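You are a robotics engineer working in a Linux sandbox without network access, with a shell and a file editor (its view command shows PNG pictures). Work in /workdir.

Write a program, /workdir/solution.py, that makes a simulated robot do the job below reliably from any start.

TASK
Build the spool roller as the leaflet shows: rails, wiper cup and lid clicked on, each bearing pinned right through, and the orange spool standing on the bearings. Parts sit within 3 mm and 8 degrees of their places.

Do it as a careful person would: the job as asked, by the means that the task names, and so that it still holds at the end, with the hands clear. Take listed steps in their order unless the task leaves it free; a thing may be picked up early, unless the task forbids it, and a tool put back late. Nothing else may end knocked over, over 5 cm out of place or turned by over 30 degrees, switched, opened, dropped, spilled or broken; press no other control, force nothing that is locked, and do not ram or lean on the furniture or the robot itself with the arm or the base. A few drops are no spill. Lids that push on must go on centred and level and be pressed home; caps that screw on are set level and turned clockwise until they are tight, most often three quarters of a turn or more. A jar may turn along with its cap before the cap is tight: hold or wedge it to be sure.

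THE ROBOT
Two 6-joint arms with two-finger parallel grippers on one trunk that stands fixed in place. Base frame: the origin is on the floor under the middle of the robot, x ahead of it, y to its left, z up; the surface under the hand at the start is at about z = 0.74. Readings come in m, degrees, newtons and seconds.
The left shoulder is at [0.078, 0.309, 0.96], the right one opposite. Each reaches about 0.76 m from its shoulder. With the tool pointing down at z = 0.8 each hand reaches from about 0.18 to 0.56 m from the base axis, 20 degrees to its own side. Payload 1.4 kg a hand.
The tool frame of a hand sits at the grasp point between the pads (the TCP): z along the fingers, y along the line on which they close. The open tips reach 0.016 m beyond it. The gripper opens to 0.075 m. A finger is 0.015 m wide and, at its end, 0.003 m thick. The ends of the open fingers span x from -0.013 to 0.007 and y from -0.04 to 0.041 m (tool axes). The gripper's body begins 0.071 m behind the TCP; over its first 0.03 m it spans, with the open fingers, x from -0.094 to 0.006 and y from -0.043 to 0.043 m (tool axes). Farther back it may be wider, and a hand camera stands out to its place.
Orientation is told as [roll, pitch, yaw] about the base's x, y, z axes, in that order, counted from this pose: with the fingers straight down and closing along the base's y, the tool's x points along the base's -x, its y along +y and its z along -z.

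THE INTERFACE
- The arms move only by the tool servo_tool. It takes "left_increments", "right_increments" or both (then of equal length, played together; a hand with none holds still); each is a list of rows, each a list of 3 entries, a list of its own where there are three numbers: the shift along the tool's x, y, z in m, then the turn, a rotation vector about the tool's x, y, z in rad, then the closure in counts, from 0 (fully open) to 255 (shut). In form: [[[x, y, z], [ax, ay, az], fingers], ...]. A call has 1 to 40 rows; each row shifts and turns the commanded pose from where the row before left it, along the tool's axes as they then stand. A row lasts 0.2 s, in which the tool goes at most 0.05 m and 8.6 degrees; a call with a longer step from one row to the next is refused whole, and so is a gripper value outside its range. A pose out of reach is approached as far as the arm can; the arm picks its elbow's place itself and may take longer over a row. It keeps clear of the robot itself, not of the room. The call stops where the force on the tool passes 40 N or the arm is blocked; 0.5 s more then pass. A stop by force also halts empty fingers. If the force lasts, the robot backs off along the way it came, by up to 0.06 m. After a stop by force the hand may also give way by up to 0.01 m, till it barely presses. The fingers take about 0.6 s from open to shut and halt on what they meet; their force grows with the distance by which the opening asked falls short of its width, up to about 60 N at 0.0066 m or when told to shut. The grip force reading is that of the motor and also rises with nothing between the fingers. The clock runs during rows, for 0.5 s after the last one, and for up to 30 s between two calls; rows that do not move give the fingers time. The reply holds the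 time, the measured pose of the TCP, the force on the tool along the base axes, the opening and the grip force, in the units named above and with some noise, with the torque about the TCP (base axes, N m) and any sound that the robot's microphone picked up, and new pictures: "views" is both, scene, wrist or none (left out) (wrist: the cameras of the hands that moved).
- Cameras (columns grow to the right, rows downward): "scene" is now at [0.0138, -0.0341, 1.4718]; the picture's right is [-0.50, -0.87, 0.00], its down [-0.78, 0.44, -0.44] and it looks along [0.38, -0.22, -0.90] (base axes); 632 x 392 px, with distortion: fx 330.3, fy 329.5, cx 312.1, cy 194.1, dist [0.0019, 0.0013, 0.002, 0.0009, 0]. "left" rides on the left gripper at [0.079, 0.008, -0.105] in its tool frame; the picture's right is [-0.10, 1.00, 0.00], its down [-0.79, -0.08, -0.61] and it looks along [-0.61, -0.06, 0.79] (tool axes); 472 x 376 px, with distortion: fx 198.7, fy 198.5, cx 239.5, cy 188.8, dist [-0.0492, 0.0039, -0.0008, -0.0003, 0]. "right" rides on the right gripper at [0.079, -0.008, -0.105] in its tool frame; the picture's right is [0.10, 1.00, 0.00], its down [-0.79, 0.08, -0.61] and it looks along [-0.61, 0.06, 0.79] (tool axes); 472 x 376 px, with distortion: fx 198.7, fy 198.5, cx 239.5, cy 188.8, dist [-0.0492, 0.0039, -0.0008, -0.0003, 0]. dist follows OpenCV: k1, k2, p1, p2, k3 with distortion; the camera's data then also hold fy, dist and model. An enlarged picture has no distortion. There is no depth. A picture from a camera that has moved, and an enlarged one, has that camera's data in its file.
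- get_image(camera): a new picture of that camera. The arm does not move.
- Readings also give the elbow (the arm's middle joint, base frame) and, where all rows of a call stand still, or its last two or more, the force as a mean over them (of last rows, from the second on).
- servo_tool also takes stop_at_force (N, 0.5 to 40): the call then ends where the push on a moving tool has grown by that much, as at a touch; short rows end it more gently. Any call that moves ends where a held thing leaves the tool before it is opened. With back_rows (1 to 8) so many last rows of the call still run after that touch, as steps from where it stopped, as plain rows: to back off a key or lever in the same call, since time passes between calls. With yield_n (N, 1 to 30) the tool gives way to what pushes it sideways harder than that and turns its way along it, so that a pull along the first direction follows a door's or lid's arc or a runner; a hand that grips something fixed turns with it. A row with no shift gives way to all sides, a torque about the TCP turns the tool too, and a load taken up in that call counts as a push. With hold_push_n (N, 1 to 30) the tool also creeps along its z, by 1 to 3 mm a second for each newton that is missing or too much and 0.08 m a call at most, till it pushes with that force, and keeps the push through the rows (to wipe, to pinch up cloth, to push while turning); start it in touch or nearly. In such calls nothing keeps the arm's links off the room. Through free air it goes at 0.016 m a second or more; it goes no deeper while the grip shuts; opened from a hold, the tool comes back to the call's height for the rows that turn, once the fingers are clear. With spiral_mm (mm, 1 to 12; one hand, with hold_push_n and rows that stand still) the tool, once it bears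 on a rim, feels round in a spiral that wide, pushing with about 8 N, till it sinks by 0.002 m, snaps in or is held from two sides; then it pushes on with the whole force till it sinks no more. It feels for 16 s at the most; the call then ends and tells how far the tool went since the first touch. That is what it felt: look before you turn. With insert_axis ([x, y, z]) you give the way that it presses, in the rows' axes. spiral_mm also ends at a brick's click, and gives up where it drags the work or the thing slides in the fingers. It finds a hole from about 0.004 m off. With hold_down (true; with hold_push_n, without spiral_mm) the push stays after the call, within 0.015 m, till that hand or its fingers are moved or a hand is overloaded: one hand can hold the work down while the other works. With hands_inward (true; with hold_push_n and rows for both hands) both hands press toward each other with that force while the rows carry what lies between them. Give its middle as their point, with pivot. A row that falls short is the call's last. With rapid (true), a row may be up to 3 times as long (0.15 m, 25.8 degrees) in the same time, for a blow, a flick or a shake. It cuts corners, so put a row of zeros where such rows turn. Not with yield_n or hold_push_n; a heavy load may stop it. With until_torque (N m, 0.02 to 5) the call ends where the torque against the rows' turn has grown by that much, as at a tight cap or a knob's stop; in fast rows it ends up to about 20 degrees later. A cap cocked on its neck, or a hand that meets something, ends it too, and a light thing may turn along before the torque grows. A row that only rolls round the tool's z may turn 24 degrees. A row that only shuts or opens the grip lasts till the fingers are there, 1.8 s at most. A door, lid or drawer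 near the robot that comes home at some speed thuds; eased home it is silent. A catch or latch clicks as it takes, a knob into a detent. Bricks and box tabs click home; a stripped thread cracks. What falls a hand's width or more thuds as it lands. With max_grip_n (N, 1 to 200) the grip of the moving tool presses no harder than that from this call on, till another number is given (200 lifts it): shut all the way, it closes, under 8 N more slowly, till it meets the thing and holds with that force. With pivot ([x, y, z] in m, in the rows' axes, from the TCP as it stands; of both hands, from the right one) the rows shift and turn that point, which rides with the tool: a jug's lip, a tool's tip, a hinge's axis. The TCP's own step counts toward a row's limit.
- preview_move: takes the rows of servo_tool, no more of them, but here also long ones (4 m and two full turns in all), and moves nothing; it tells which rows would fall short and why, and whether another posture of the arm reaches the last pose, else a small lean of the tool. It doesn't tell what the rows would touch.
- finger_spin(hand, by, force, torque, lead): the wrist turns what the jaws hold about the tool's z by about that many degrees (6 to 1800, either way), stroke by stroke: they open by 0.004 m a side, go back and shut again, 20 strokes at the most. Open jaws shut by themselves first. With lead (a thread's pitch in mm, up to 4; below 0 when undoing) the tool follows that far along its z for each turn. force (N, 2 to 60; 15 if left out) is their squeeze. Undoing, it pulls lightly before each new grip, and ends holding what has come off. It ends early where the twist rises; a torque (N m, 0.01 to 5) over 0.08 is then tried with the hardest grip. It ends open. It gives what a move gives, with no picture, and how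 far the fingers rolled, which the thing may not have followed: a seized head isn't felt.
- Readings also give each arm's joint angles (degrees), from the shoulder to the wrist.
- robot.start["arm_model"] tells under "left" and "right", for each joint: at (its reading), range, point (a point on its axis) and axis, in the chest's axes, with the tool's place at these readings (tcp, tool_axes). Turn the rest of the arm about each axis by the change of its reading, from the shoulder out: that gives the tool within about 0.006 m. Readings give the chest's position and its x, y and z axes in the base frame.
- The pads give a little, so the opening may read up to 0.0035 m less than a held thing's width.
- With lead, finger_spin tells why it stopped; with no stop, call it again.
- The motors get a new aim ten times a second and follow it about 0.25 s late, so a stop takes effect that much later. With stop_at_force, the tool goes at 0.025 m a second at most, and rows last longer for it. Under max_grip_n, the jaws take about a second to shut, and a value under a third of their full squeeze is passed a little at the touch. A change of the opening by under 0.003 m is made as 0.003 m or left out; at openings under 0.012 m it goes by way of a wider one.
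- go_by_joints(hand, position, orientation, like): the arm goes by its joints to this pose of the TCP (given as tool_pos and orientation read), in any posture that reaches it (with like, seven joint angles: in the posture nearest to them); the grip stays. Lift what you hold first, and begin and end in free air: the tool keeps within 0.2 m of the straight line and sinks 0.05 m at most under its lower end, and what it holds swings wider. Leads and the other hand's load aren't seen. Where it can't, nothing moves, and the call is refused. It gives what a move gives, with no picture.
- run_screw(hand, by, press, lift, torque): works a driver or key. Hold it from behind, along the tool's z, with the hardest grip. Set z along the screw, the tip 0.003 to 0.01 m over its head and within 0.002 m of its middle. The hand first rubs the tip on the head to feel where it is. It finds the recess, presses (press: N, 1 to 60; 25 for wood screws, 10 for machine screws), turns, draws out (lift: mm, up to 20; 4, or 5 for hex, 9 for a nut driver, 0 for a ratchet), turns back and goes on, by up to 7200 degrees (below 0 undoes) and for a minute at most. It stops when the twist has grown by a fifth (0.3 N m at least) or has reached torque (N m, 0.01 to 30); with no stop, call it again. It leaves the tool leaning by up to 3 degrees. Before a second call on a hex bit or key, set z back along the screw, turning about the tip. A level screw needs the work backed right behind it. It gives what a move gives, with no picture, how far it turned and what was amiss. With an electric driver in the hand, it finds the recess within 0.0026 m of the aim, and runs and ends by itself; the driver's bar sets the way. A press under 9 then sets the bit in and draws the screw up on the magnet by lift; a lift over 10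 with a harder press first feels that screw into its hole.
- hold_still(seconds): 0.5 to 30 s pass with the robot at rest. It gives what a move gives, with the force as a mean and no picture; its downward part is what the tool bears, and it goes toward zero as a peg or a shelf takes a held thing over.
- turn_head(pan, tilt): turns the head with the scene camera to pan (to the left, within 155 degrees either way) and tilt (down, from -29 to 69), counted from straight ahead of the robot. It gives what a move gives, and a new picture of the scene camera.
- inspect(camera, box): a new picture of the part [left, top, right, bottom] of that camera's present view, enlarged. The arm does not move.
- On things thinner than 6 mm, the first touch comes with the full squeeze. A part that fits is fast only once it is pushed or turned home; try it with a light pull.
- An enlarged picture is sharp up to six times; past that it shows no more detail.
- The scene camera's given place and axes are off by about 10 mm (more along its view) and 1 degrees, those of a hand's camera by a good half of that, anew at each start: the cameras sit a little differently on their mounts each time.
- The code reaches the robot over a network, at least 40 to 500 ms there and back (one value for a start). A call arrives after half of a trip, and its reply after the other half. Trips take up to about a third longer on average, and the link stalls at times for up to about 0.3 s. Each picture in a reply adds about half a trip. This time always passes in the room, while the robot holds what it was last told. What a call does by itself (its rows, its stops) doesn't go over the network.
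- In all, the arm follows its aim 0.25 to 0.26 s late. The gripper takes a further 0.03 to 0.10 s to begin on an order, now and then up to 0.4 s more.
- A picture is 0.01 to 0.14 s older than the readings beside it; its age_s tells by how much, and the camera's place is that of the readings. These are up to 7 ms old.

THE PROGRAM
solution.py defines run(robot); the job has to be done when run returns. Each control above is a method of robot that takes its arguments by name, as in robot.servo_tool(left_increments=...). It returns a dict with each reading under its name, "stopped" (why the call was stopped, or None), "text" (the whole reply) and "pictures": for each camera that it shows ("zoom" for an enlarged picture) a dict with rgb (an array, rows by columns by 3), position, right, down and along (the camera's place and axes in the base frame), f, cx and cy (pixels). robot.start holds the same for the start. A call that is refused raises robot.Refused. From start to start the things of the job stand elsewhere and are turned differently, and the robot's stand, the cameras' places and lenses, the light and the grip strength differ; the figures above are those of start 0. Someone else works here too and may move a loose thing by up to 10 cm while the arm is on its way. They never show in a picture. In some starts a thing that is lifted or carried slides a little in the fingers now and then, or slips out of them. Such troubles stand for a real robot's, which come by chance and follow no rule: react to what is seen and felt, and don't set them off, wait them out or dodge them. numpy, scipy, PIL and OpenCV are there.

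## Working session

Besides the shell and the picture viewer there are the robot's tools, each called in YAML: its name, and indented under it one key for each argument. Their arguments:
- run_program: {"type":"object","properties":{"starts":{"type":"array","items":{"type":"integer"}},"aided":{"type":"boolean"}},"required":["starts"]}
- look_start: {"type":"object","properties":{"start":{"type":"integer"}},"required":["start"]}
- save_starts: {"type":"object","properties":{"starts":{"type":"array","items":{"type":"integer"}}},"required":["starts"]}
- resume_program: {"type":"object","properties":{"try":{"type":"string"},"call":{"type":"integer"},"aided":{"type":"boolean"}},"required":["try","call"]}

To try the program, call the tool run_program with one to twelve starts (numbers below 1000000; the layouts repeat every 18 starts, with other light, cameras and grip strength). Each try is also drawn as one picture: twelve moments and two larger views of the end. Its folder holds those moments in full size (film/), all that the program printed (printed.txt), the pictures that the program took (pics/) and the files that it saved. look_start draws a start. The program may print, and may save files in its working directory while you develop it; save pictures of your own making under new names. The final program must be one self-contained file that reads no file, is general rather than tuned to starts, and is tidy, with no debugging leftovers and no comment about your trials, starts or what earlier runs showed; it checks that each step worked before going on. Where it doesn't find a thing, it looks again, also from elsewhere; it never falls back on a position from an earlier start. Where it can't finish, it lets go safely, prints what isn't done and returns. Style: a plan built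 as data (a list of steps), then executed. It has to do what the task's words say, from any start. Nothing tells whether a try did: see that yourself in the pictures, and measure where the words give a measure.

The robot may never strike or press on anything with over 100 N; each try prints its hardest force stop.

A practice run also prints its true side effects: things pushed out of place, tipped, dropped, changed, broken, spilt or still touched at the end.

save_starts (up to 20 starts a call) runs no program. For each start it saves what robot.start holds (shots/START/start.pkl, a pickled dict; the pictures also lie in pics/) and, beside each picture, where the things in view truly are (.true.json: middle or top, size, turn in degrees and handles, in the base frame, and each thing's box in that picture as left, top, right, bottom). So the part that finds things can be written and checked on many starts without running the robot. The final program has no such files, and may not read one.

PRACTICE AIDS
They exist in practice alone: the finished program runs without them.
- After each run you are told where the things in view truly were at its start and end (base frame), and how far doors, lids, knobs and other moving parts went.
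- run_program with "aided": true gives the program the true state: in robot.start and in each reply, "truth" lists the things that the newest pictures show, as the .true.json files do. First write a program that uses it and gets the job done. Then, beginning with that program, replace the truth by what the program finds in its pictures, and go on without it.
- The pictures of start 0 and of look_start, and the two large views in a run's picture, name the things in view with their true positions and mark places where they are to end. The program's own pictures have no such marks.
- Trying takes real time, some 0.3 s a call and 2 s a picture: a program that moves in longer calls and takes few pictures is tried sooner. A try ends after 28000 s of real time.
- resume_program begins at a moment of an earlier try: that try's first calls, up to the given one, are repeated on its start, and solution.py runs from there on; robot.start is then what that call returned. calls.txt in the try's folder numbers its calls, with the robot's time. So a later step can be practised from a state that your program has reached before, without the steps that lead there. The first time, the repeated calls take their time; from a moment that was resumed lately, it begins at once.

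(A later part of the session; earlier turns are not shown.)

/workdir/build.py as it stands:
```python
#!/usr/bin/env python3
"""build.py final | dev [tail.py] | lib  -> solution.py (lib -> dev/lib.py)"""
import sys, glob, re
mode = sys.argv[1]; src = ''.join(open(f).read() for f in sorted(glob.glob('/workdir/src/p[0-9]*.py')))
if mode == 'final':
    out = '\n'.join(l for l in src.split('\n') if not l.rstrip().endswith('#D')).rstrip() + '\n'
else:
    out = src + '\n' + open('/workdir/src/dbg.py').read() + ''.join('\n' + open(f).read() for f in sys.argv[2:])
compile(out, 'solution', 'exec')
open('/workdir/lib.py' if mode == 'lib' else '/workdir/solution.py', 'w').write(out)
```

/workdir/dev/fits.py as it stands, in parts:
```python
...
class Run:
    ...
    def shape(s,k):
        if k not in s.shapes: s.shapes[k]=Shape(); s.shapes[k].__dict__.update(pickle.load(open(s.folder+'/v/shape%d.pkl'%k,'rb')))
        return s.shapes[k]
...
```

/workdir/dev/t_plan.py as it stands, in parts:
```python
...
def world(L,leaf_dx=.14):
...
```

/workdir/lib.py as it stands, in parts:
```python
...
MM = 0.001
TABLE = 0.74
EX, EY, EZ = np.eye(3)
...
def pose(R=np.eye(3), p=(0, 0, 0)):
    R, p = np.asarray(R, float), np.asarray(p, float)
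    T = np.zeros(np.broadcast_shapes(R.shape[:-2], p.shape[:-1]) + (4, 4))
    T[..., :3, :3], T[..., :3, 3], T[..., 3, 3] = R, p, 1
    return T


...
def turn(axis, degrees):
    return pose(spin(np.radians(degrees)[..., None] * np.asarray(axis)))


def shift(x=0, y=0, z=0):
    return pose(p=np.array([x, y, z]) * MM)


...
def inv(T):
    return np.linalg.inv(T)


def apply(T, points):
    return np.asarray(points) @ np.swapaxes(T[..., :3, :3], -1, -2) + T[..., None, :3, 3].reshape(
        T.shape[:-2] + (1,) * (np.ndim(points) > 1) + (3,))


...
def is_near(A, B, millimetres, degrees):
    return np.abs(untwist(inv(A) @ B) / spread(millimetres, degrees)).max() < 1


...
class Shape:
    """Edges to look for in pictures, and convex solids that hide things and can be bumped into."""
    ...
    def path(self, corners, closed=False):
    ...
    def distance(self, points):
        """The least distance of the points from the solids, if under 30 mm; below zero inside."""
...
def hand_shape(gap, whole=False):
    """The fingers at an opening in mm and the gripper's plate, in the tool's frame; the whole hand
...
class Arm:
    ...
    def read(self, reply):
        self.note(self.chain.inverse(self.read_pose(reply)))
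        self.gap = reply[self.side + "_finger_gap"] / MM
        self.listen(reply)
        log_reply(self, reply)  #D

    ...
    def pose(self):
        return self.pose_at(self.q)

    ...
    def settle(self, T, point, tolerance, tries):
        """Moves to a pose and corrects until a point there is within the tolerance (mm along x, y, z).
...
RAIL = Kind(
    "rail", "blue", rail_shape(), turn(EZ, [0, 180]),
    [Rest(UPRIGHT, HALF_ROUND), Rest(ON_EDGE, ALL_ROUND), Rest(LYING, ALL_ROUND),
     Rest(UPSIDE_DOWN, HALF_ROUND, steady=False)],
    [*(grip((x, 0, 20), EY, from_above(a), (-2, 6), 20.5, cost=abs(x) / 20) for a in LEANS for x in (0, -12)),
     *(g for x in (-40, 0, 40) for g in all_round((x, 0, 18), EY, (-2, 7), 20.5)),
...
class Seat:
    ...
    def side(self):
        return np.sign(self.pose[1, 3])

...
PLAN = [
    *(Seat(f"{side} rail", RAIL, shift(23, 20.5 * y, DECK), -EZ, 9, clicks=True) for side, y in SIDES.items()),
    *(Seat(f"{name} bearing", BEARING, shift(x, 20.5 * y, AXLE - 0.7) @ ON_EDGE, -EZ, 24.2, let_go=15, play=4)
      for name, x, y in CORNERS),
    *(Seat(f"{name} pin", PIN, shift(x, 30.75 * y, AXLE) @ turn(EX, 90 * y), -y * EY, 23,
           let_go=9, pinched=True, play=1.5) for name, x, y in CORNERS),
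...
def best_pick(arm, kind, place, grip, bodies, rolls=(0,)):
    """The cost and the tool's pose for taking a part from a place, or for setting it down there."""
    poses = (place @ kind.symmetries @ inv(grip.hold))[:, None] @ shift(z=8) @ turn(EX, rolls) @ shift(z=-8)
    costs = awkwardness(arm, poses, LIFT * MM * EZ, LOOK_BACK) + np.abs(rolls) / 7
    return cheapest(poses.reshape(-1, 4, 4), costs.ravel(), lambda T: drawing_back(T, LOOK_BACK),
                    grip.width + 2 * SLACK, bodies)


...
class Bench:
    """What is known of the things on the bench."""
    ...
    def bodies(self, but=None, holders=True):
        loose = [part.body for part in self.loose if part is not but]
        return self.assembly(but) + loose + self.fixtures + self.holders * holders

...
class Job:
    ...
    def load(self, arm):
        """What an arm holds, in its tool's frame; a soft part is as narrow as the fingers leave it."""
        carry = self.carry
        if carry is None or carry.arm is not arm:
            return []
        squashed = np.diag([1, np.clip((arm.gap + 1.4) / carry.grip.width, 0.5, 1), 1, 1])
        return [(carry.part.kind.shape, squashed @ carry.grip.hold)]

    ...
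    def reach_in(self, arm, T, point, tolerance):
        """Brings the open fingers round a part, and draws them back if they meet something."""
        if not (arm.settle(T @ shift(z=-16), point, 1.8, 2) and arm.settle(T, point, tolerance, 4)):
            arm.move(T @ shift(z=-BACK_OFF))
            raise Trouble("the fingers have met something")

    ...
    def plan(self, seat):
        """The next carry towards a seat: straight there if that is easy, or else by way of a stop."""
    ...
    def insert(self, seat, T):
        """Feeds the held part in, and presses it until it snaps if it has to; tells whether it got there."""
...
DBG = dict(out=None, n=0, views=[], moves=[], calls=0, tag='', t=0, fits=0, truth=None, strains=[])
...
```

View /tmp/m.png

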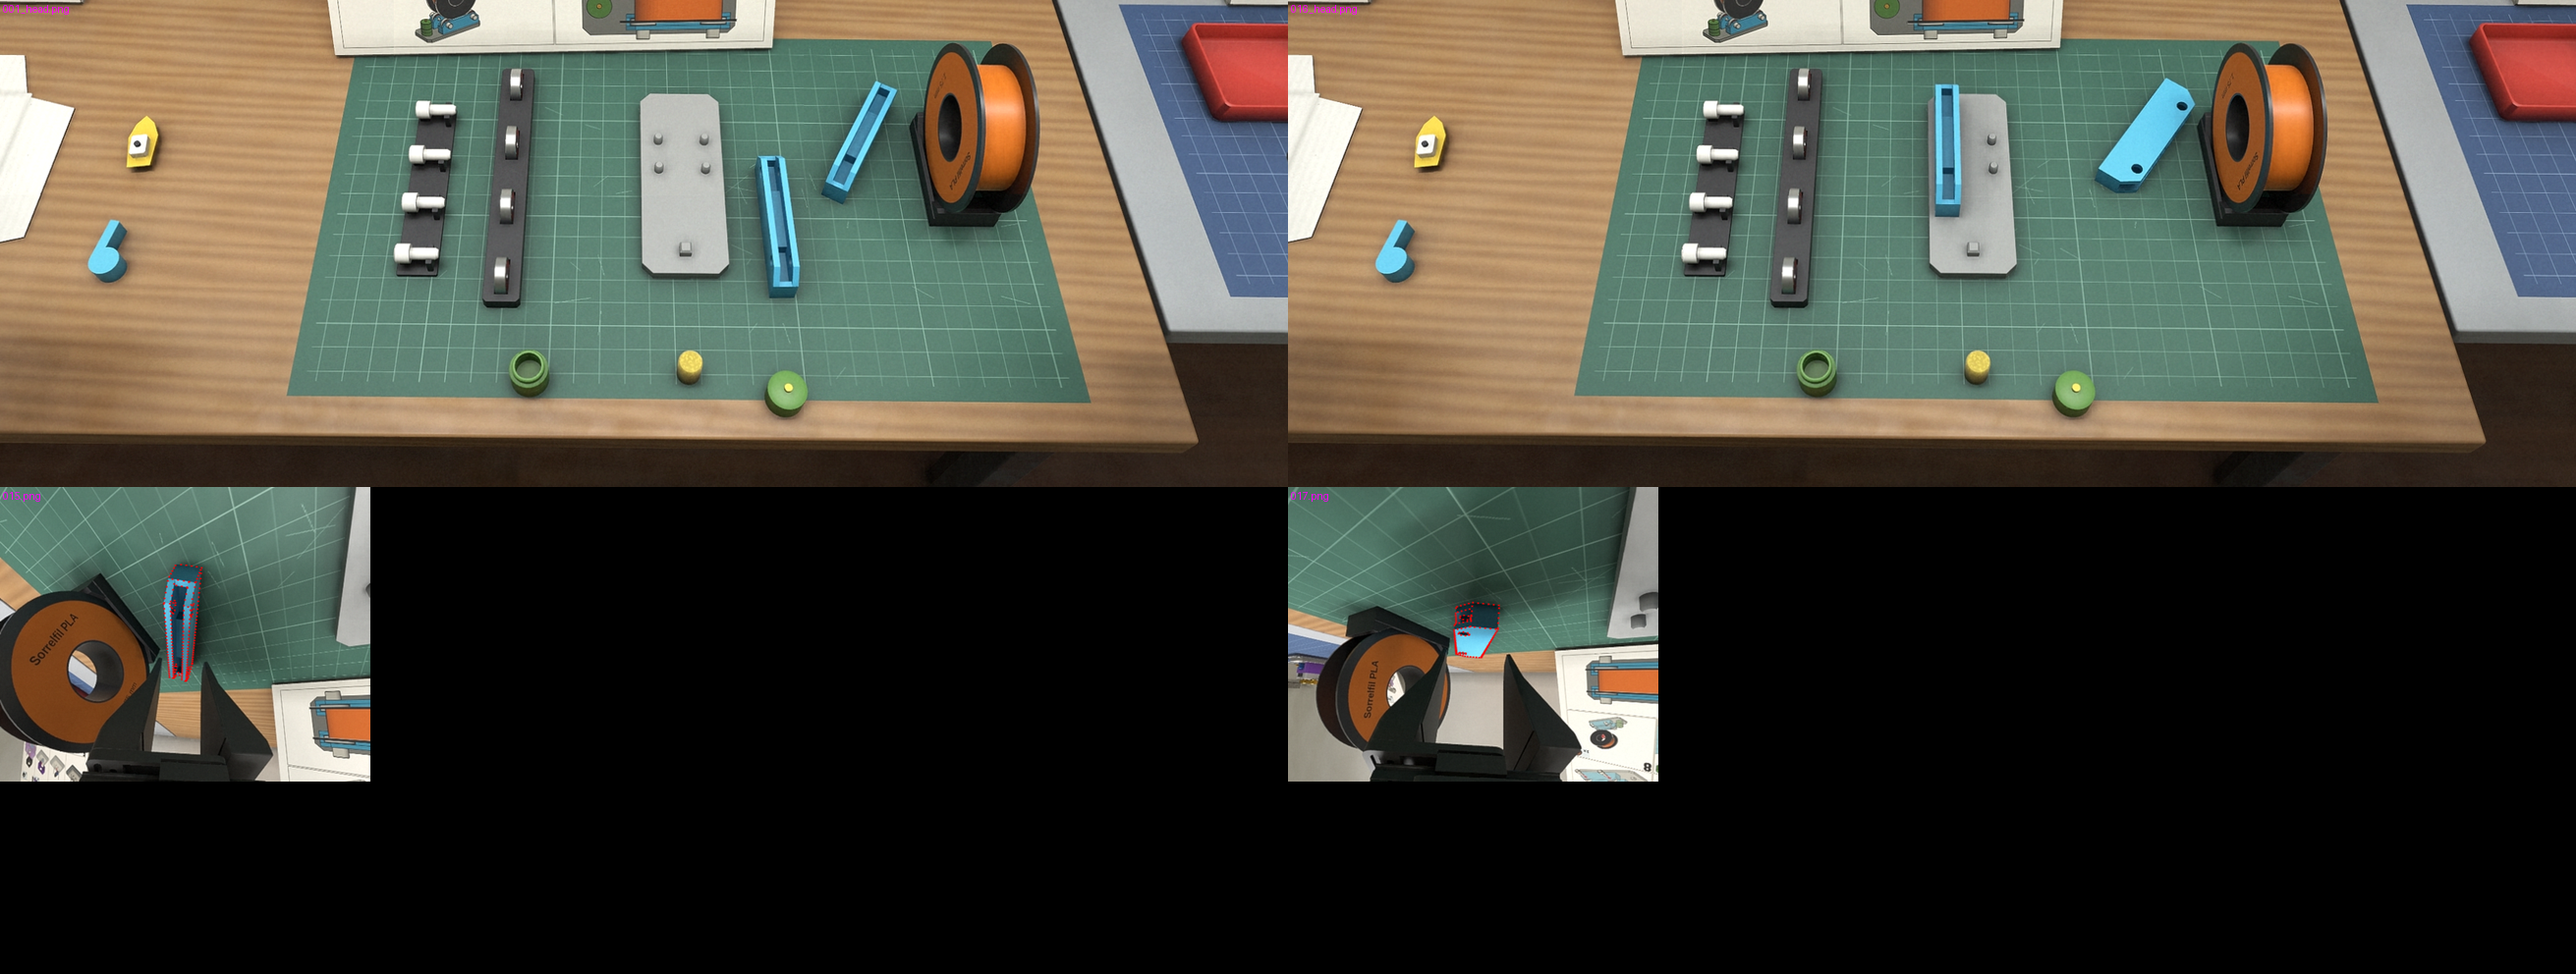

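```bash
cd /workdir && cat src/dbg.py; ls runs/038_start343/pics | head -5
```

```text
import pickle, os, time
np.set_printoptions(precision=2, suppress=True, linewidth=200)
DBG = dict(out=None, n=0, views=[], moves=[], calls=0, tag='', t=0, fits=0, truth=None, strains=[])
def log(*a):
    if DBG['out'] is None: DBG['out'] = open('log.txt', 'w')
    print(*a, file=DBG['out'], flush=True)
def log_reply(arm, reply):
    DBG['t'] = reply['time_s']; DBG['last'] = {k: v for k, v in reply.items() if k != 'pictures'}
    DBG['moves'].append((arm.side, arm.aim.copy(), arm.q.copy(), reply[arm.side + '_ft_force'], arm.gap, DBG['tag']))
    extra = [l for l in reply['text'].split('\n') if l and not l.startswith(('left_', 'right_', 'left joints', 'right joints', 'chest', 'head', 'time_s', 'truth', 'stops so far'))]
    if extra or reply['stopped']: log('   !!', reply['time_s'], reply['stopped'], extra)
def keep_view(view, arm, reply):
    DBG['n'] += 1; view.n = DBG['n']; DBG['fits'] = 0
    if reply.get('truth'): DBG['truth'] = reply['truth']
    os.makedirs('v', exist_ok=True)
    side = getattr(arm, 'side', 'head')
    pickle.dump(dict(picture=reply['pictures']['zoom'], T=view.T.copy(), side=side, tag=DBG['tag'], tool=getattr(arm, 'pose', None), gap=getattr(arm, 'gap', None), truth=reply.get('truth')), open('v/%03d.pkl' % view.n, 'wb'))
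    log('  view', view.n, side, DBG['tag'], 't', DBG['t'], 'call', DBG['calls'])
def overlay(view, bodies, others, im=None, colour=(0, 0, 255)):
    im = view.rgb[..., ::-1].copy() if im is None else im
    for a in view.pixels(visible_edges(view, bodies, others, 5)[0]): cv2.circle(im, tuple(np.round(a * 16).astype(int)), 8, colour, -1, cv2.LINE_AA, 4)
    return im
SHAPES = {}
def shape_id(s):
    if id(s) not in SHAPES:
        SHAPES[id(s)] = (len(SHAPES), s); pickle.dump(s.__dict__, open('v/shape%d.pkl' % SHAPES[id(s)][0], 'wb'))
    return SHAPES[id(s)][0]
def show_fit(view, bodies, others, frame, best, doubt):
    log('   fit match %.2f n %d surprise %.1f' % (best.match, best.count, best.surprise), untwist(inv(frame) @ best.change @ frame) / spread(1, 1))
    if not hasattr(view, 'n'): return
    view.drawn = overlay(view, [(s, best.change @ T) for s, T in bodies], others, getattr(view, 'drawn', None), [(0, 0, 255), (255, 0, 255), (0, 255, 255)][DBG['fits'] % 3])
    pickle.dump(dict(T=view.T, bodies=[(shape_id(s), T) for s, T in bodies], others=[(shape_id(s), T) for s, T in others], frame=frame, doubt=doubt, change=best.change, match=best.match), open('v/%03d_fit%d.pkl' % (view.n, DBG['fits']), 'wb'))
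    DBG['fits'] += 1
    cv2.imwrite('v/%03d.png' % view.n, view.drawn)
def save_view(view): cv2.imwrite('v/%03d.png' % view.n, getattr(view, 'drawn', view.rgb[..., ::-1]))
class Counted:
    def __init__(s, robot): s.robot = robot; s.start = robot.start; s.Refused = robot.Refused
    def __getattr__(s, name):
        if name in ('robot',) or name.startswith('__'): raise AttributeError(name)
        f = getattr(s.robot, name)
        def call(**kw):
            DBG['calls'] += 1
            return f(**kw)
        return call
    def __getstate__(s): return {}
def checkpoint(job, name):
    DBG['tag'] = name; log('==', name, 't', DBG['t'], 'call', DBG['calls'])
def keep_head(view):
    DBG['n'] += 1; os.makedirs('v', exist_ok=True); cv2.imwrite('v/%03d_head.png' % DBG['n'], view.rgb[..., ::-1]); log('  head view', DBG['n'])
000_left.json
000_left.png
000_right.json
000_right.png
000_scene.json
```

```bash
cd /workdir && python3 build.py lib && cat > dev/t_343.py <<'E'
import sys, pickle; sys.path.insert(0,'..')
from lib import *
d='../runs/038_start343/v/'
v=pickle.load(open(d+'015.pkl','rb')); f=pickle.load(open(d+'015_fit0.pkl','rb'))
def sh(k):
    s=Shape(); s.__dict__.update(pickle.load(open(d+'shape%d.pkl'%k,'rb'))); return s
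tool=f['others'][-1][1]
print('tool', tool[:3,3]/MM, 'z', tool[:3,2], 'y', tool[:3,1], 'gap', v['gap'])
rail=f['change']@f['bodies'][0][1]
print('rail', rail[:3,3]/MM, rail[:3,0])
print('tool in rail', (inv(rail)@tool)[:3,3]/MM)
others=[(sh(k),T) for k,T in f['others'][:-1]]
for s,T in others: print(len(s.solids), T[:3,3]/MM)
hand=hand_shape(round(v['gap']),True)
for back in (0,20,30,39,55):
    T=tool@shift(z=back)
    out=[]
    for s,P in others+[(RAIL.shape,rail)]:
        pts=apply(inv(P)@T,hand.skin)
        ds=np.array([s.distance(p[None]) for p in pts])
        out.append('%.1f@%s'%(ds.min()/MM, np.round(hand.skin[ds.argmin()]/MM)))
    print(back, out)
E
cd dev && python3 t_343.py
```

```text
tool [ 510.06 -200.03  818.15] z [ 0.18 -0.37 -0.91] y [ 0.55  0.81 -0.22] gap 32.9
rail [ 521.31 -224.62  739.97] [-0.87  0.49 -0.  ]
tool in rail [ 21.75 -15.93  78.22]
3 [ 492.79 -302.59  815.96]
1 [ 492.79 -302.39  739.96]
0 ['29.2@[-77. -41. -46.]', '30.0@[ -94.  -44. -100.]', '22.1@[ 6. 20. 16.]']
20 ['21.0@[-80. -44. -56.]', '30.0@[ -94.  -44. -100.]', '11.8@[  6. -16.  16.]']
30 ['17.3@[-80. -44. -56.]', '30.0@[ -94.  -44. -100.]', '2.6@[  6. -16.  16.]']
39 ['14.0@[-80. -44. -56.]', '30.0@[ -94.  -44. -100.]', '1.5@[  6. -16.  10.]']
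55 ['7.4@[-87. -44. -56.]', '27.7@[-30. -20. -10.]', '1.3@[  5. -16.  -8.]']
```

```bash
cd /workdir && cat dev/pinches.py; for r in 034 035 037 038; do grep -h -E "pinched|seated\? .* pin" runs/${r}_*/log.txt; done | awk '/pinched/{g=$6} /seated/{gsub(/[\[\]]/," "); print g, $8, $3}' | awk '{y=$2; if ($3=="left") y=-y; print $1, y}' | sort -n | awk '{a[NR]=$0} END{print NR; for(i=1;i<=8;i++) printf "%s | ", a[i]; print ""; for(i=NR-22;i<=NR;i++) printf "%s | ", a[i]; print ""}'
```

```text
import sys,glob,re
import numpy as np
np.set_printoptions(precision=1,suppress=True,linewidth=200,floatmode='fixed')
rows=[]
for run in sys.argv[1:]:
  for f in sorted(glob.glob('/workdir/runs/%s_*/log.txt'%run)):
    cur=None; L=open(f).read().split('\n')
    for i,l in enumerate(L):
        if 'pinch with' in l: cur=dict(start=f.split('start')[1][:3],arm=l.split()[2][0],steps=[],pop=None,out=None,snap=0)
        if cur is None: continue
        m=re.search(r'seated\? (.*) pin match (\S+) \[(.*)\]',l)
        if m and 'gap' not in cur: cur['out']=abs(float(m[3].split()[1]))
        elif m: cur['after']=np.array(m[3].split(),float); cur['match']=float(m[2]); rows.append(cur); cur=None; continue
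        m=re.search(r'pinch gap (\S+) \[(.*)\]',l)
        if m: cur['steps'].append((float(m[1]),np.array(m[2].split(),float)))
        if 'heard: pop' in l: cur['pop']=len(cur['steps'])
        m=re.search(r'pinched (.*) pin gap (\S+)',l)
        if m: cur['name']=m[1]; cur['gap']=float(m[2])
for r in rows:
    s=1 if 'left' in r['name'] else -1; g,m=r['steps'][-1]; out=r['out'] or 0
    print(r['start'],r['arm'],'%-10s'%r['name'],'out %4.1f'%out,'last gap %.1f/%.1f'%(g,r['gap']),'x %4.1f  ylag %4.1f  z %4.1f (dz %4.1f)'%(m[0],out/2+s*m[1],m[2],m[2]-r['steps'][-2][1][2]),'after %4.1f'%(s*r['after'][1]),'' if r['pop'] is None else 'POP %d/%d'%(r['pop']+1,len(r['steps'])))
if '-c' in __import__('os').environ.get('O',''):
  print()
  for r in rows[:48]:
    out=r['out'] or 0; lefts=np.linspace(out,0,int(out/4)+2)
    if len(lefts)==len(r['steps']): print('CMD',r['start'],r['arm'],'step %.1f'%(lefts[0]-lefts[1]),np.array([g for g,m in r['steps']])-(31.5+lefts))
386
7.41 left | 31.7 -8.94 | 31.7 0.25 | 31.9 -0.16 | 31.9 -0.27 | 31.9 -5.9 | 31.9 -7.74 | 32.0 -0.04 | 
33.3 -7.24 | 33.3 -7.97 | 33.3 0.19 | 33.4 -0.31 | 33.4 -10.29 | 33.4 -8.76 | 33.4 0.81 | 33.5 -0.88 | 33.5 -7.49 | 34.3 -1.34 | 34.3 -9.81 | 34.4 -1.37 | 34.4 -8.85 | 34.5 -1.32 | 34.5 -7.67 | 34.5 -8.1 | 34.5 0.12 | 34.6 -1.3 | 34.6 -7.66 | 34.7 -1.78 | 34.7 -1.9 | 35.0 -0.63 | 35.0 -4.32 | 
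```

```bash
cd /workdir && python3 dev/pinches.py 034 035 037 038 > /tmp/p.txt; wc -l /tmp/p.txt; awk '{split($0,a,"last gap "); split(a[2],b,"[/ ]"); if (b[2]>33.3 || /POP/) print}' /tmp/p.txt; grep -c "left the tool" runs/03[4578]_*/log.txt | grep -v ":0"
```

```text
193 /tmp/p.txt
258 l near left  out  7.5 last gap 32.0/32.0 x  1.5  ylag  0.4  z  0.5 (dz -0.3) after  0.1 POP 3/3
269 l far left   out 11.3 last gap 32.2/32.2 x  1.8  ylag  1.2  z  2.8 (dz -0.3) after  0.2 POP 4/4
274 l far left   out  9.1 last gap 32.5/32.5 x  1.7  ylag  0.9  z  0.7 (dz  0.3) after -0.7 POP 5/4
274 r far right  out  9.8 last gap 32.5/32.8 x  1.0  ylag  0.6  z  1.0 (dz  0.1) after  0.3 POP 5/4
275 l far left   out  6.7 last gap 32.0/32.1 x  0.6  ylag  0.5  z  0.8 (dz  2.0) after  0.2 POP 3/3
280 l far left   out 10.8 last gap 32.6/32.6 x  2.7  ylag  2.4  z  1.6 (dz  0.3) after  0.2 POP 4/4
283 l far left   out 10.4 last gap 33.0/33.0 x  0.6  ylag  1.0  z -0.4 (dz  0.3) after  0.0 POP 4/4
293 r near right out  5.7 last gap 33.5/33.5 x -0.5  ylag -0.2  z -0.9 (dz  0.1) after  0.9 
296 l far left   out  8.4 last gap 32.5/32.5 x  1.1  ylag -0.2  z  0.2 (dz  0.0) after  0.2 POP 4/4
299 l near left  out  6.0 last gap 34.3/34.3 x -0.6  ylag -0.6  z -1.9 (dz  0.3) after  1.3 
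301 r far right  out  9.4 last gap 32.6/32.6 x  1.3  ylag  0.4  z  0.4 (dz  0.0) after  0.2 POP 5/4
310 r near right out  7.9 last gap 32.3/32.4 x  0.1  ylag  1.9  z -0.2 (dz  0.5) after  0.9 POP 3/3
315 l near left  out  7.3 last gap 34.7/34.7 x -1.3  ylag  0.1  z -1.7 (dz  0.2) after  1.9 
316 l far left   out 10.0 last gap 33.4/33.4 x  2.5  ylag  0.8  z  0.5 (dz  0.3) after  0.3 
322 r near right out  5.9 last gap 34.6/34.6 x -0.7  ylag -0.0  z -1.9 (dz -0.2) after  1.3 
335 l far left   out  6.1 last gap 34.4/34.4 x -0.4  ylag -0.1  z -1.0 (dz -0.0) after  1.4 
344 l far left   out  7.4 last gap 35.0/35.0 x  1.8  ylag  1.0  z -1.1 (dz -0.6) after  0.6 
346 r far right  out 10.7 last gap 33.4/33.4 x  0.3  ylag -0.4  z -0.2 (dz  0.0) after -0.8 
349 r far right  out 10.6 last gap 32.3/32.4 x -0.2  ylag  0.4  z  2.9 (dz  0.0) after  0.3 POP 5/4
351 r near right out  5.2 last gap 34.5/34.5 x -0.6  ylag  0.7  z -2.2 (dz -0.3) after  1.3 
352 l far left   out  7.7 last gap 34.5/34.5 x  0.1  ylag  0.7  z -1.4 (dz  0.9) after -0.1 
runs/034_start275/log.txt:1
runs/035_start301/log.txt:1
runs/037_start317/log.txt:1
runs/038_start345/log.txt:1
runs/038_start351/log.txt:1
```

```bash
cd /workdir && for f in runs/034_start275 runs/035_start301 runs/037_start317; do echo == $f; grep -B4 -A3 "left the tool" $f/log.txt | cut -c1-170; done; grep -l "left the tool" runs/*/log.txt; sed -n 310,345p runs/038_start345/log.txt | grep -E "found|plan" | cut -c1-150;  grep -E "found bearing" runs/038_start345/log.txt
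```

```text
== runs/034_start275
   settle [ 0.71 -0.1  -1.68]
   settle [ 0.95 -0.24 -1.19]
   pinch gap 37.7 [ 1.03 -0.8  -1.13]
   pinch gap 34.3 [ 0.91 -2.17 -1.23]
   !! 437.1 stopped in row 2 (left hand): the held thing left the tool; the commanded pose is now the measured one ['heard: pop', 'stopped in row 2 (left hand): the held 
   pinch gap 32.0 [ 0.61 -2.87  0.77]
  pinched far left pin gap 32.1 clicks -1
   !! 444.1 None ['heard: snap']
== runs/035_start301
   fit match 0.74 n 35 surprise 0.1 [-0.04  0.01 -0.71  0.    0.72 -0.18]
   colour 1.00
  lifted pin [-0.4   0.02 -0.23]
   way rise (40, 40) spare 2.0 32
   !! 532.2 stopped in row 22 (left hand): the held thing left the tool; the commanded pose is now the measured one ['stopped in row 22 (left hand): the held thing left t
TROUBLE far right pin the pin has left the fingers
== far right pin t 532.2 call 351
   way rise (0, 0) spare 10.0 33
== runs/037_start317
   settle [2.16 0.9  1.16]
   settle [-0.46 -0.27 -0.81]
   settle [-0.85  0.84  0.44]
   pinch gap 34.9 [-0.85 -1.88 -1.69]
   !! 527.4 stopped in row 2 (left hand): the held thing left the tool; the commanded pose is now the measured one ['stopped in row 2 (left hand): the held thing left the
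   pinch gap 32.4 [-0.7  -2.71 -0.09]
  pinched near left pin gap 32.5 clicks 0
  view 51 left near left pin t 531.4 call 300
runs/034_start275/log.txt
runs/035_start301/log.txt
runs/037_start317/log.txt
runs/038_start345/log.txt
runs/038_start351/log.txt
  found bearing [493.74  88.83 758.  ] 0.65 z [ 0.06 -1.   -0.  ]
  found bearing [557.85  88.93 758.  ] 0.65 z [ 0.07 -1.   -0.  ]
  found bearing [619.27  88.3  757.99] 0.64 z [ 0.02 -1.   -0.  ]
  found bearing [429.02  89.1  757.99] 0.62 z [ 0.08 -1.   -0.  ]
  found bearing [621.9   88.72 758.  ] 0.68 z [ 0.03 -1.   -0.  ]
  found bearing [493.83  88.01 758.  ] 0.66 z [-0.02 -1.    0.  ]
  found bearing [557.86  88.77 758.  ] 0.65 z [ 0.05 -1.   -0.  ]
  found bearing [431.17  88.4  758.  ] 0.62 z [-0.03 -1.   -0.  ]
```

```bash
cd /workdir && cat dev/t_plan.py; cat dev/data.py | head -40; grep -h -c "not where it was" runs/03[24578]_*/log.txt | sort | uniq -c; for f in $(grep -l "TROUBLE.*not where it was" runs/03[24578]_*/log.txt); do echo -n "$f: " | sed 's/runs\///; s/\/log.txt//'; awk '/  plan /{p=$0} /TROUBLE.*not where it was/{printf "%s -> ", p; w=1; next} /  plan /&&w{print $0; w=0}' $f | sed 's/stop[^-]*//; s/  */ /g'; done
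```

```text
import sys; sys.path.insert(0,'/workdir/dev')
from data import *
class R: pass
def world(L,leaf_dx=.14):
    r=R(); r.start=pickle.load(open('/workdir/shots/%d/start.pkl'%L,'rb')); arms=[Arm(r,h) for h in SIDES]
    parts=[]; fixed=[]
    for t in truth(L):
        c=np.array(t['centre']); n=t['name']; on=pose(p=(c[0],c[1],TABLE))
        def put(kind,k,yaw):
            rest=kind.rests[k]; G=on@turn(EZ,yaw); parts.append(Part(kind,G@kind.resting(rest)))
            if rest.holder: fixed.append((rest.holder,G))
        if 'roller base' in n: base=on
        if 'rail' in n: put(RAIL,int(t['tilt']>45),t['yaw']+90 if t['tilt']<45 else -18)
        if 'bearing' in n: put(BEARING,0,0)
        if 'pin' in n: put(PIN,0,0)
        if 'wiper cup' in n: put(CUP,0,0)
        if 'wiper lid' in n: put(LID,0,0)
        if 'plug' in n: put(PLUG,0,0)
        if 'spool' in n: put(SPOOL,0,5)
    if L<12:
        found,leaf=pickle.load(open('/workdir/dev/found_%d.pkl'%L,'rb')); K={k.name:k for k in KINDS}
        parts=[Part(K[n],T) for n,T,h in found if n!='base']; fixed=[(K[n].rests[0].holder,H) for n,T,h in found for H in h]
    fixed+=[(leaflet_shape(),base@shift(leaf_dx*1000,60,0)),(BASE.shape,base)]
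    return arms,parts,fixed,base,np.array(BASES[L])+[(-.19,-.305),(.16,.305)]
if __name__=='__main__':
  for L in map(int,sys.argv[1:]):
    arms,parts,fixed,base,bounds=world(L); out=[]; t0=time.time()
    if len(parts)!=14: print(L,'parts',len(parts))
    for seat in PLAN:
        desc=''
        for it in range(4):
            cands=[p for p in parts if p.kind is seat.kind]; t=time.time()
            if not cands: break
            others=lambda p:[q.body for q in parts if q is not p]+fixed
            cs=[c for p in cands if (c:=plan_carry(arms,p,seat,base,others(p)))]
            if not cs or min(c.cost for c in cs)>7: cs=[c for p in cands if (c:=plan_carry(arms,p,seat,base,others(p),free_spots(arms,p,bounds,others(p))))]
            if not cs: desc+='FAIL'; parts.remove(cands[0]); break
            c=min(cs,key=lambda c:c.cost); T1=best_pick(c.arm,seat.kind,c.part.pose,c.grip,others(c.part),seat.kind.rolls)[1]
            T2=best_fitting(c.arm,seat,base,c.grip,others(c.part))[1] if c.stop is None else best_pick(c.arm,seat.kind,c.stop,c.grip,others(c.part))[1]
            desc+='%s%.0f(%.0f,%.0f)'%(c.arm.side[0].upper(),c.cost,angle(T1[:3,2],-EZ),angle(T2[:3,2],-EZ))+''.join('e%.0f'%e for T in (T1,T2) if (e:=np.degrees(c.arm.joints_for(T)[2]-c.arm.chain.bend))<33)+('[%.0fs]'%(time.time()-t) if time.time()-t>8 else '')
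            if c.stop is None: parts.remove(c.part); break
            c.part.pose=c.stop; desc+='>'
        fixed.append((seat.kind.shape,base@seat.pose)); out.append(seat.kind.name[:2]+':'+desc)
    print(L,'%.0fs'%(time.time()-t0),' '.join(out),flush=True)
import sys,json,glob,re; sys.path.insert(0,'/workdir')
from lib import *
BASES={}
for ks,b in {(0,6):(.482,-.11),(1,):(.482,-.06),(2,3,10):(.532,-.06),(4,7,13):(.532,.04),(5,):(.382,-.01),(8,):(.432,-.01),(9,14,16):(.432,.04),(11,):(.382,-.06),(12,15,17):(.482,-.01)}.items():
    for k in ks: BASES[k]=b
def pic(f):
    d=json.load(open(f[:-4]+'.json')); d={k:(np.array(v) if isinstance(v,list) else v) for k,v in d.items()}
    d['rgb']=cv2.imread(f)[...,::-1].copy(); return d
class Replay:
    def __init__(s,folder): s.files=[f for f in sorted(glob.glob(folder+'/pics/*.png')) if '000_' not in f]
    def turn_head(s,**k): return dict(pictures=dict(scene=pic(s.files.pop(0))))
    def inspect(s,**k): return dict(pictures=dict(zoom=pic(s.files.pop(0))))
def truth(layout):
    out={}
    for f in glob.glob('/workdir/shots/%d/pics/*.true.json'%layout):
        for t in json.load(open(f))['things']: out[(t['name'],tuple(t['centre']))]=t
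    if not any('roller base' in k[0] for k in out): out['b']=dict(name='roller base',centre=[*BASES[layout],.75],yaw=-90,tilt=0)
    return list(out.values())
FOLDERS=sorted(glob.glob('/workdir/runs/025_*'))
def layout(folder): return int(folder.split('start')[1])%18
     47 0
     12 1
      1 2
032_start258:  plan left cost 24.4 [565.11 179.33 750.27] -202.23 750.25] -> 032_start267:  plan right cost 0.6 [319.68 -3.83 747.09] -> plan right cost 4.5 [285.96 37.17 747.08] stop [ 315.76 -187.64 747.95]
034_start269:  plan left cost 0.3 [421.35 79.19 754. ] -> plan left cost 0.3 [360. 70.58 754. ] stop None
034_start280:  plan right cost 18.4 [ 473.32 -141.84 750.26] -323.36 802. ] -> plan right cost 18.1 [ 488.67 -194.32 750.25] stop [ 408.38 -323.36 802. ]
 plan right cost 2.6 [447.34 97.84 757.99] -> plan right cost 2.7 [447.7 97.2 758. ] stop None
035_start292:  plan right cost 4.2 [ 488.7 -124.34 757.75] -> plan right cost 2.7 [458.37 -56.55 757.74] stop None
035_start301:  plan right cost 0.7 [ 427.8 -102.42 752. ] -> plan right cost 0.7 [463.79 -60.22 752. ] stop None
035_start305:  plan left cost 0.3 [321.56 56.59 752. ] -> plan left cost 0.3 [417.27 74.58 752. ] stop None
037_start310:  plan left cost 0.4 [368.36 141.03 752.49] -> plan left cost 0.4 [401.17 75.45 752.49] stop None
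037_start317:  plan left cost 0.2 [456.58 54.76 752.49] -> plan right cost 0.5 [448. -1.59 752.5 ] stop None
037_start318:  plan right cost 0.8 [437.44 -95.06 757.75] -> plan right cost 0.8 [ 405.9 -141.42 757.75] stop None
038_start344:  plan left cost 3.8 [607.95 22.61 752.5 ] -> plan left cost 2.1 [551.69 19.7 752.5 ] stop None
038_start347:  plan right cost 0.4 [382.12 -97.71 757.75] -> plan right cost 3.9 [ 283.98 -110.82 757.76] stop [ 393.55 -110.04 740. ]
038_start351:  plan left cost 0.1 [463.43 119.89 752.5 ] -> plan left cost 0.1 [396.55 124.82 752.49] stop None
```

```bash
cd /workdir && nproc && python3 - <<'E'
import re
p='src/p6_reach.py'; s=open(p).read()
s=s.replace("[:, None] @ shift(z=8) @ turn(EX, rolls) @ shift(z=-8)","[:, None] @ shift(z=4) @ turn(EX, rolls) @ shift(z=-4)")
open(p,'w').write(s)
p='src/p7_job.py'; s=open(p).read()
old='''        if not (arm.settle(T @ shift(z=-16), point, 1.8, 2) and arm.settle(T, point, tolerance, 4)):
'''
new='''        halts = [T @ shift(z=-back) for back in (30, 16) if not is_near(arm.pose, T, back - 5, 360)]
        if not (all(arm.settle(halt, point, 1.8, 2) for halt in halts) and arm.settle(T, point, tolerance, 4)):
'''
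assert old in s
s=s.replace(old,new)
open(p,'w').write(s)
E
python3 build.py lib && cat > dev/t_moved.py <<'E'
import sys; sys.path.insert(0,'/workdir/dev')
from t_plan import *
import lib
lib.DBG['out']=open('/dev/null','w')
def job_for(L):
    arms,parts,fixed,base,bounds=world(L,.17)
    job=Job.__new__(Job); job.arms=arms; job.carry=None; b=job.bench=Bench()
    b.base=base; b.bounds=bounds; b.loose=parts; b.fixtures=[fixed[-2]]; b.holders=fixed[:-2]
    return job
def one(seed):
    rng=np.random.default_rng(seed); L=seed%18
    job=job_for(L); b=job.bench
    seat=PLAN[rng.choice([0,1,10,11,12])]
    for s in PLAN[:PLAN.index(seat)]:
        c=[p for p in b.loose if p.kind is s.kind]; b.loose.remove(c[rng.integers(len(c))]); b.built[s]=s.pose
    c=[p for p in b.loose if p.kind is seat.kind]; part=c[0]
    for p in c[1:]: b.loose.remove(p)
    P0=part.pose
    for _ in range(200):
        a=rng.uniform(0,6.283); d=rng.uniform(.05,.1)*np.array([np.cos(a),np.sin(a),0]); m=apply(P0,part.kind.centre)
        part.pose=pose(p=m+d)@turn(EZ,rng.uniform(-20,20))@pose(p=-m)@P0
        pts=apply(part.pose,part.kind.shape.skin); m=part.middle
        if pts[:,0].min()<b.bounds[0,0]-.03 or pts[:,0].max()>b.bounds[1,0]: continue
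        ground=np.vstack([apply(T,s.skin) for s,T in b.bodies(part)]); ground=ground[ground[:,2]<TABLE+.15][:,:2]
        if KDTree(ground).query(pts[:,:2])[0].min()>.015 and all(s.distance(apply(inv(T),pts))>.01 for s,T in b.bodies(part)): break
    else: return
    t=time.time(); desc=''; m=part.middle
    for it in range(5):
        try: c=job.plan(seat)
        except Trouble as e: desc+='FAIL'; break
        desc+='%s%.0f '%(c.arm.side[0],c.cost)
        if c.stop is None: break
        part.pose=c.stop
    else: desc+='LOOP'
    print(seed,L,seat.name,np.round(m[:2]/MM),np.round((m-b.base[:3,3])[:2]/MM),desc,'%.0fs'%(time.time()-t),flush=True)
for seed in range(*map(int,sys.argv[1:])): one(seed)
E
cd dev && for k in 0 1 2 3; do OMP_NUM_THREADS=1 timeout 540 python3 t_moved.py $k 400 4 > /tmp/mv$k.txt 2>&1 & done; wait; cat /tmp/mv?.txt | wc -l; cat /tmp/mv?.txt | grep -E "FAIL|LOOP|Error| [lr][1-9][0-9] "
```

```text
2
400
280 10 right rail [ 497. -209.] [ -35. -149.] r19 r9 r5  3s
316 10 left rail [ 509. -191.] [ -23. -131.] r18 r9 r5  2s
118 10 right rail [ 519. -173.] [ -13. -113.] r18 r9 r5  2s
154 10 right rail [ 505. -178.] [ -27. -118.] r18 r9 r5  3s
190 10 right rail [ 540. -167.] [   8. -107.] r18 r9 r5  3s
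370 10 right rail [ 483. -199.] [ -49. -139.] r18 r9 r5  2s
23 5 left rail [ 252. -218.] [-130. -208.] FAIL 31s
```

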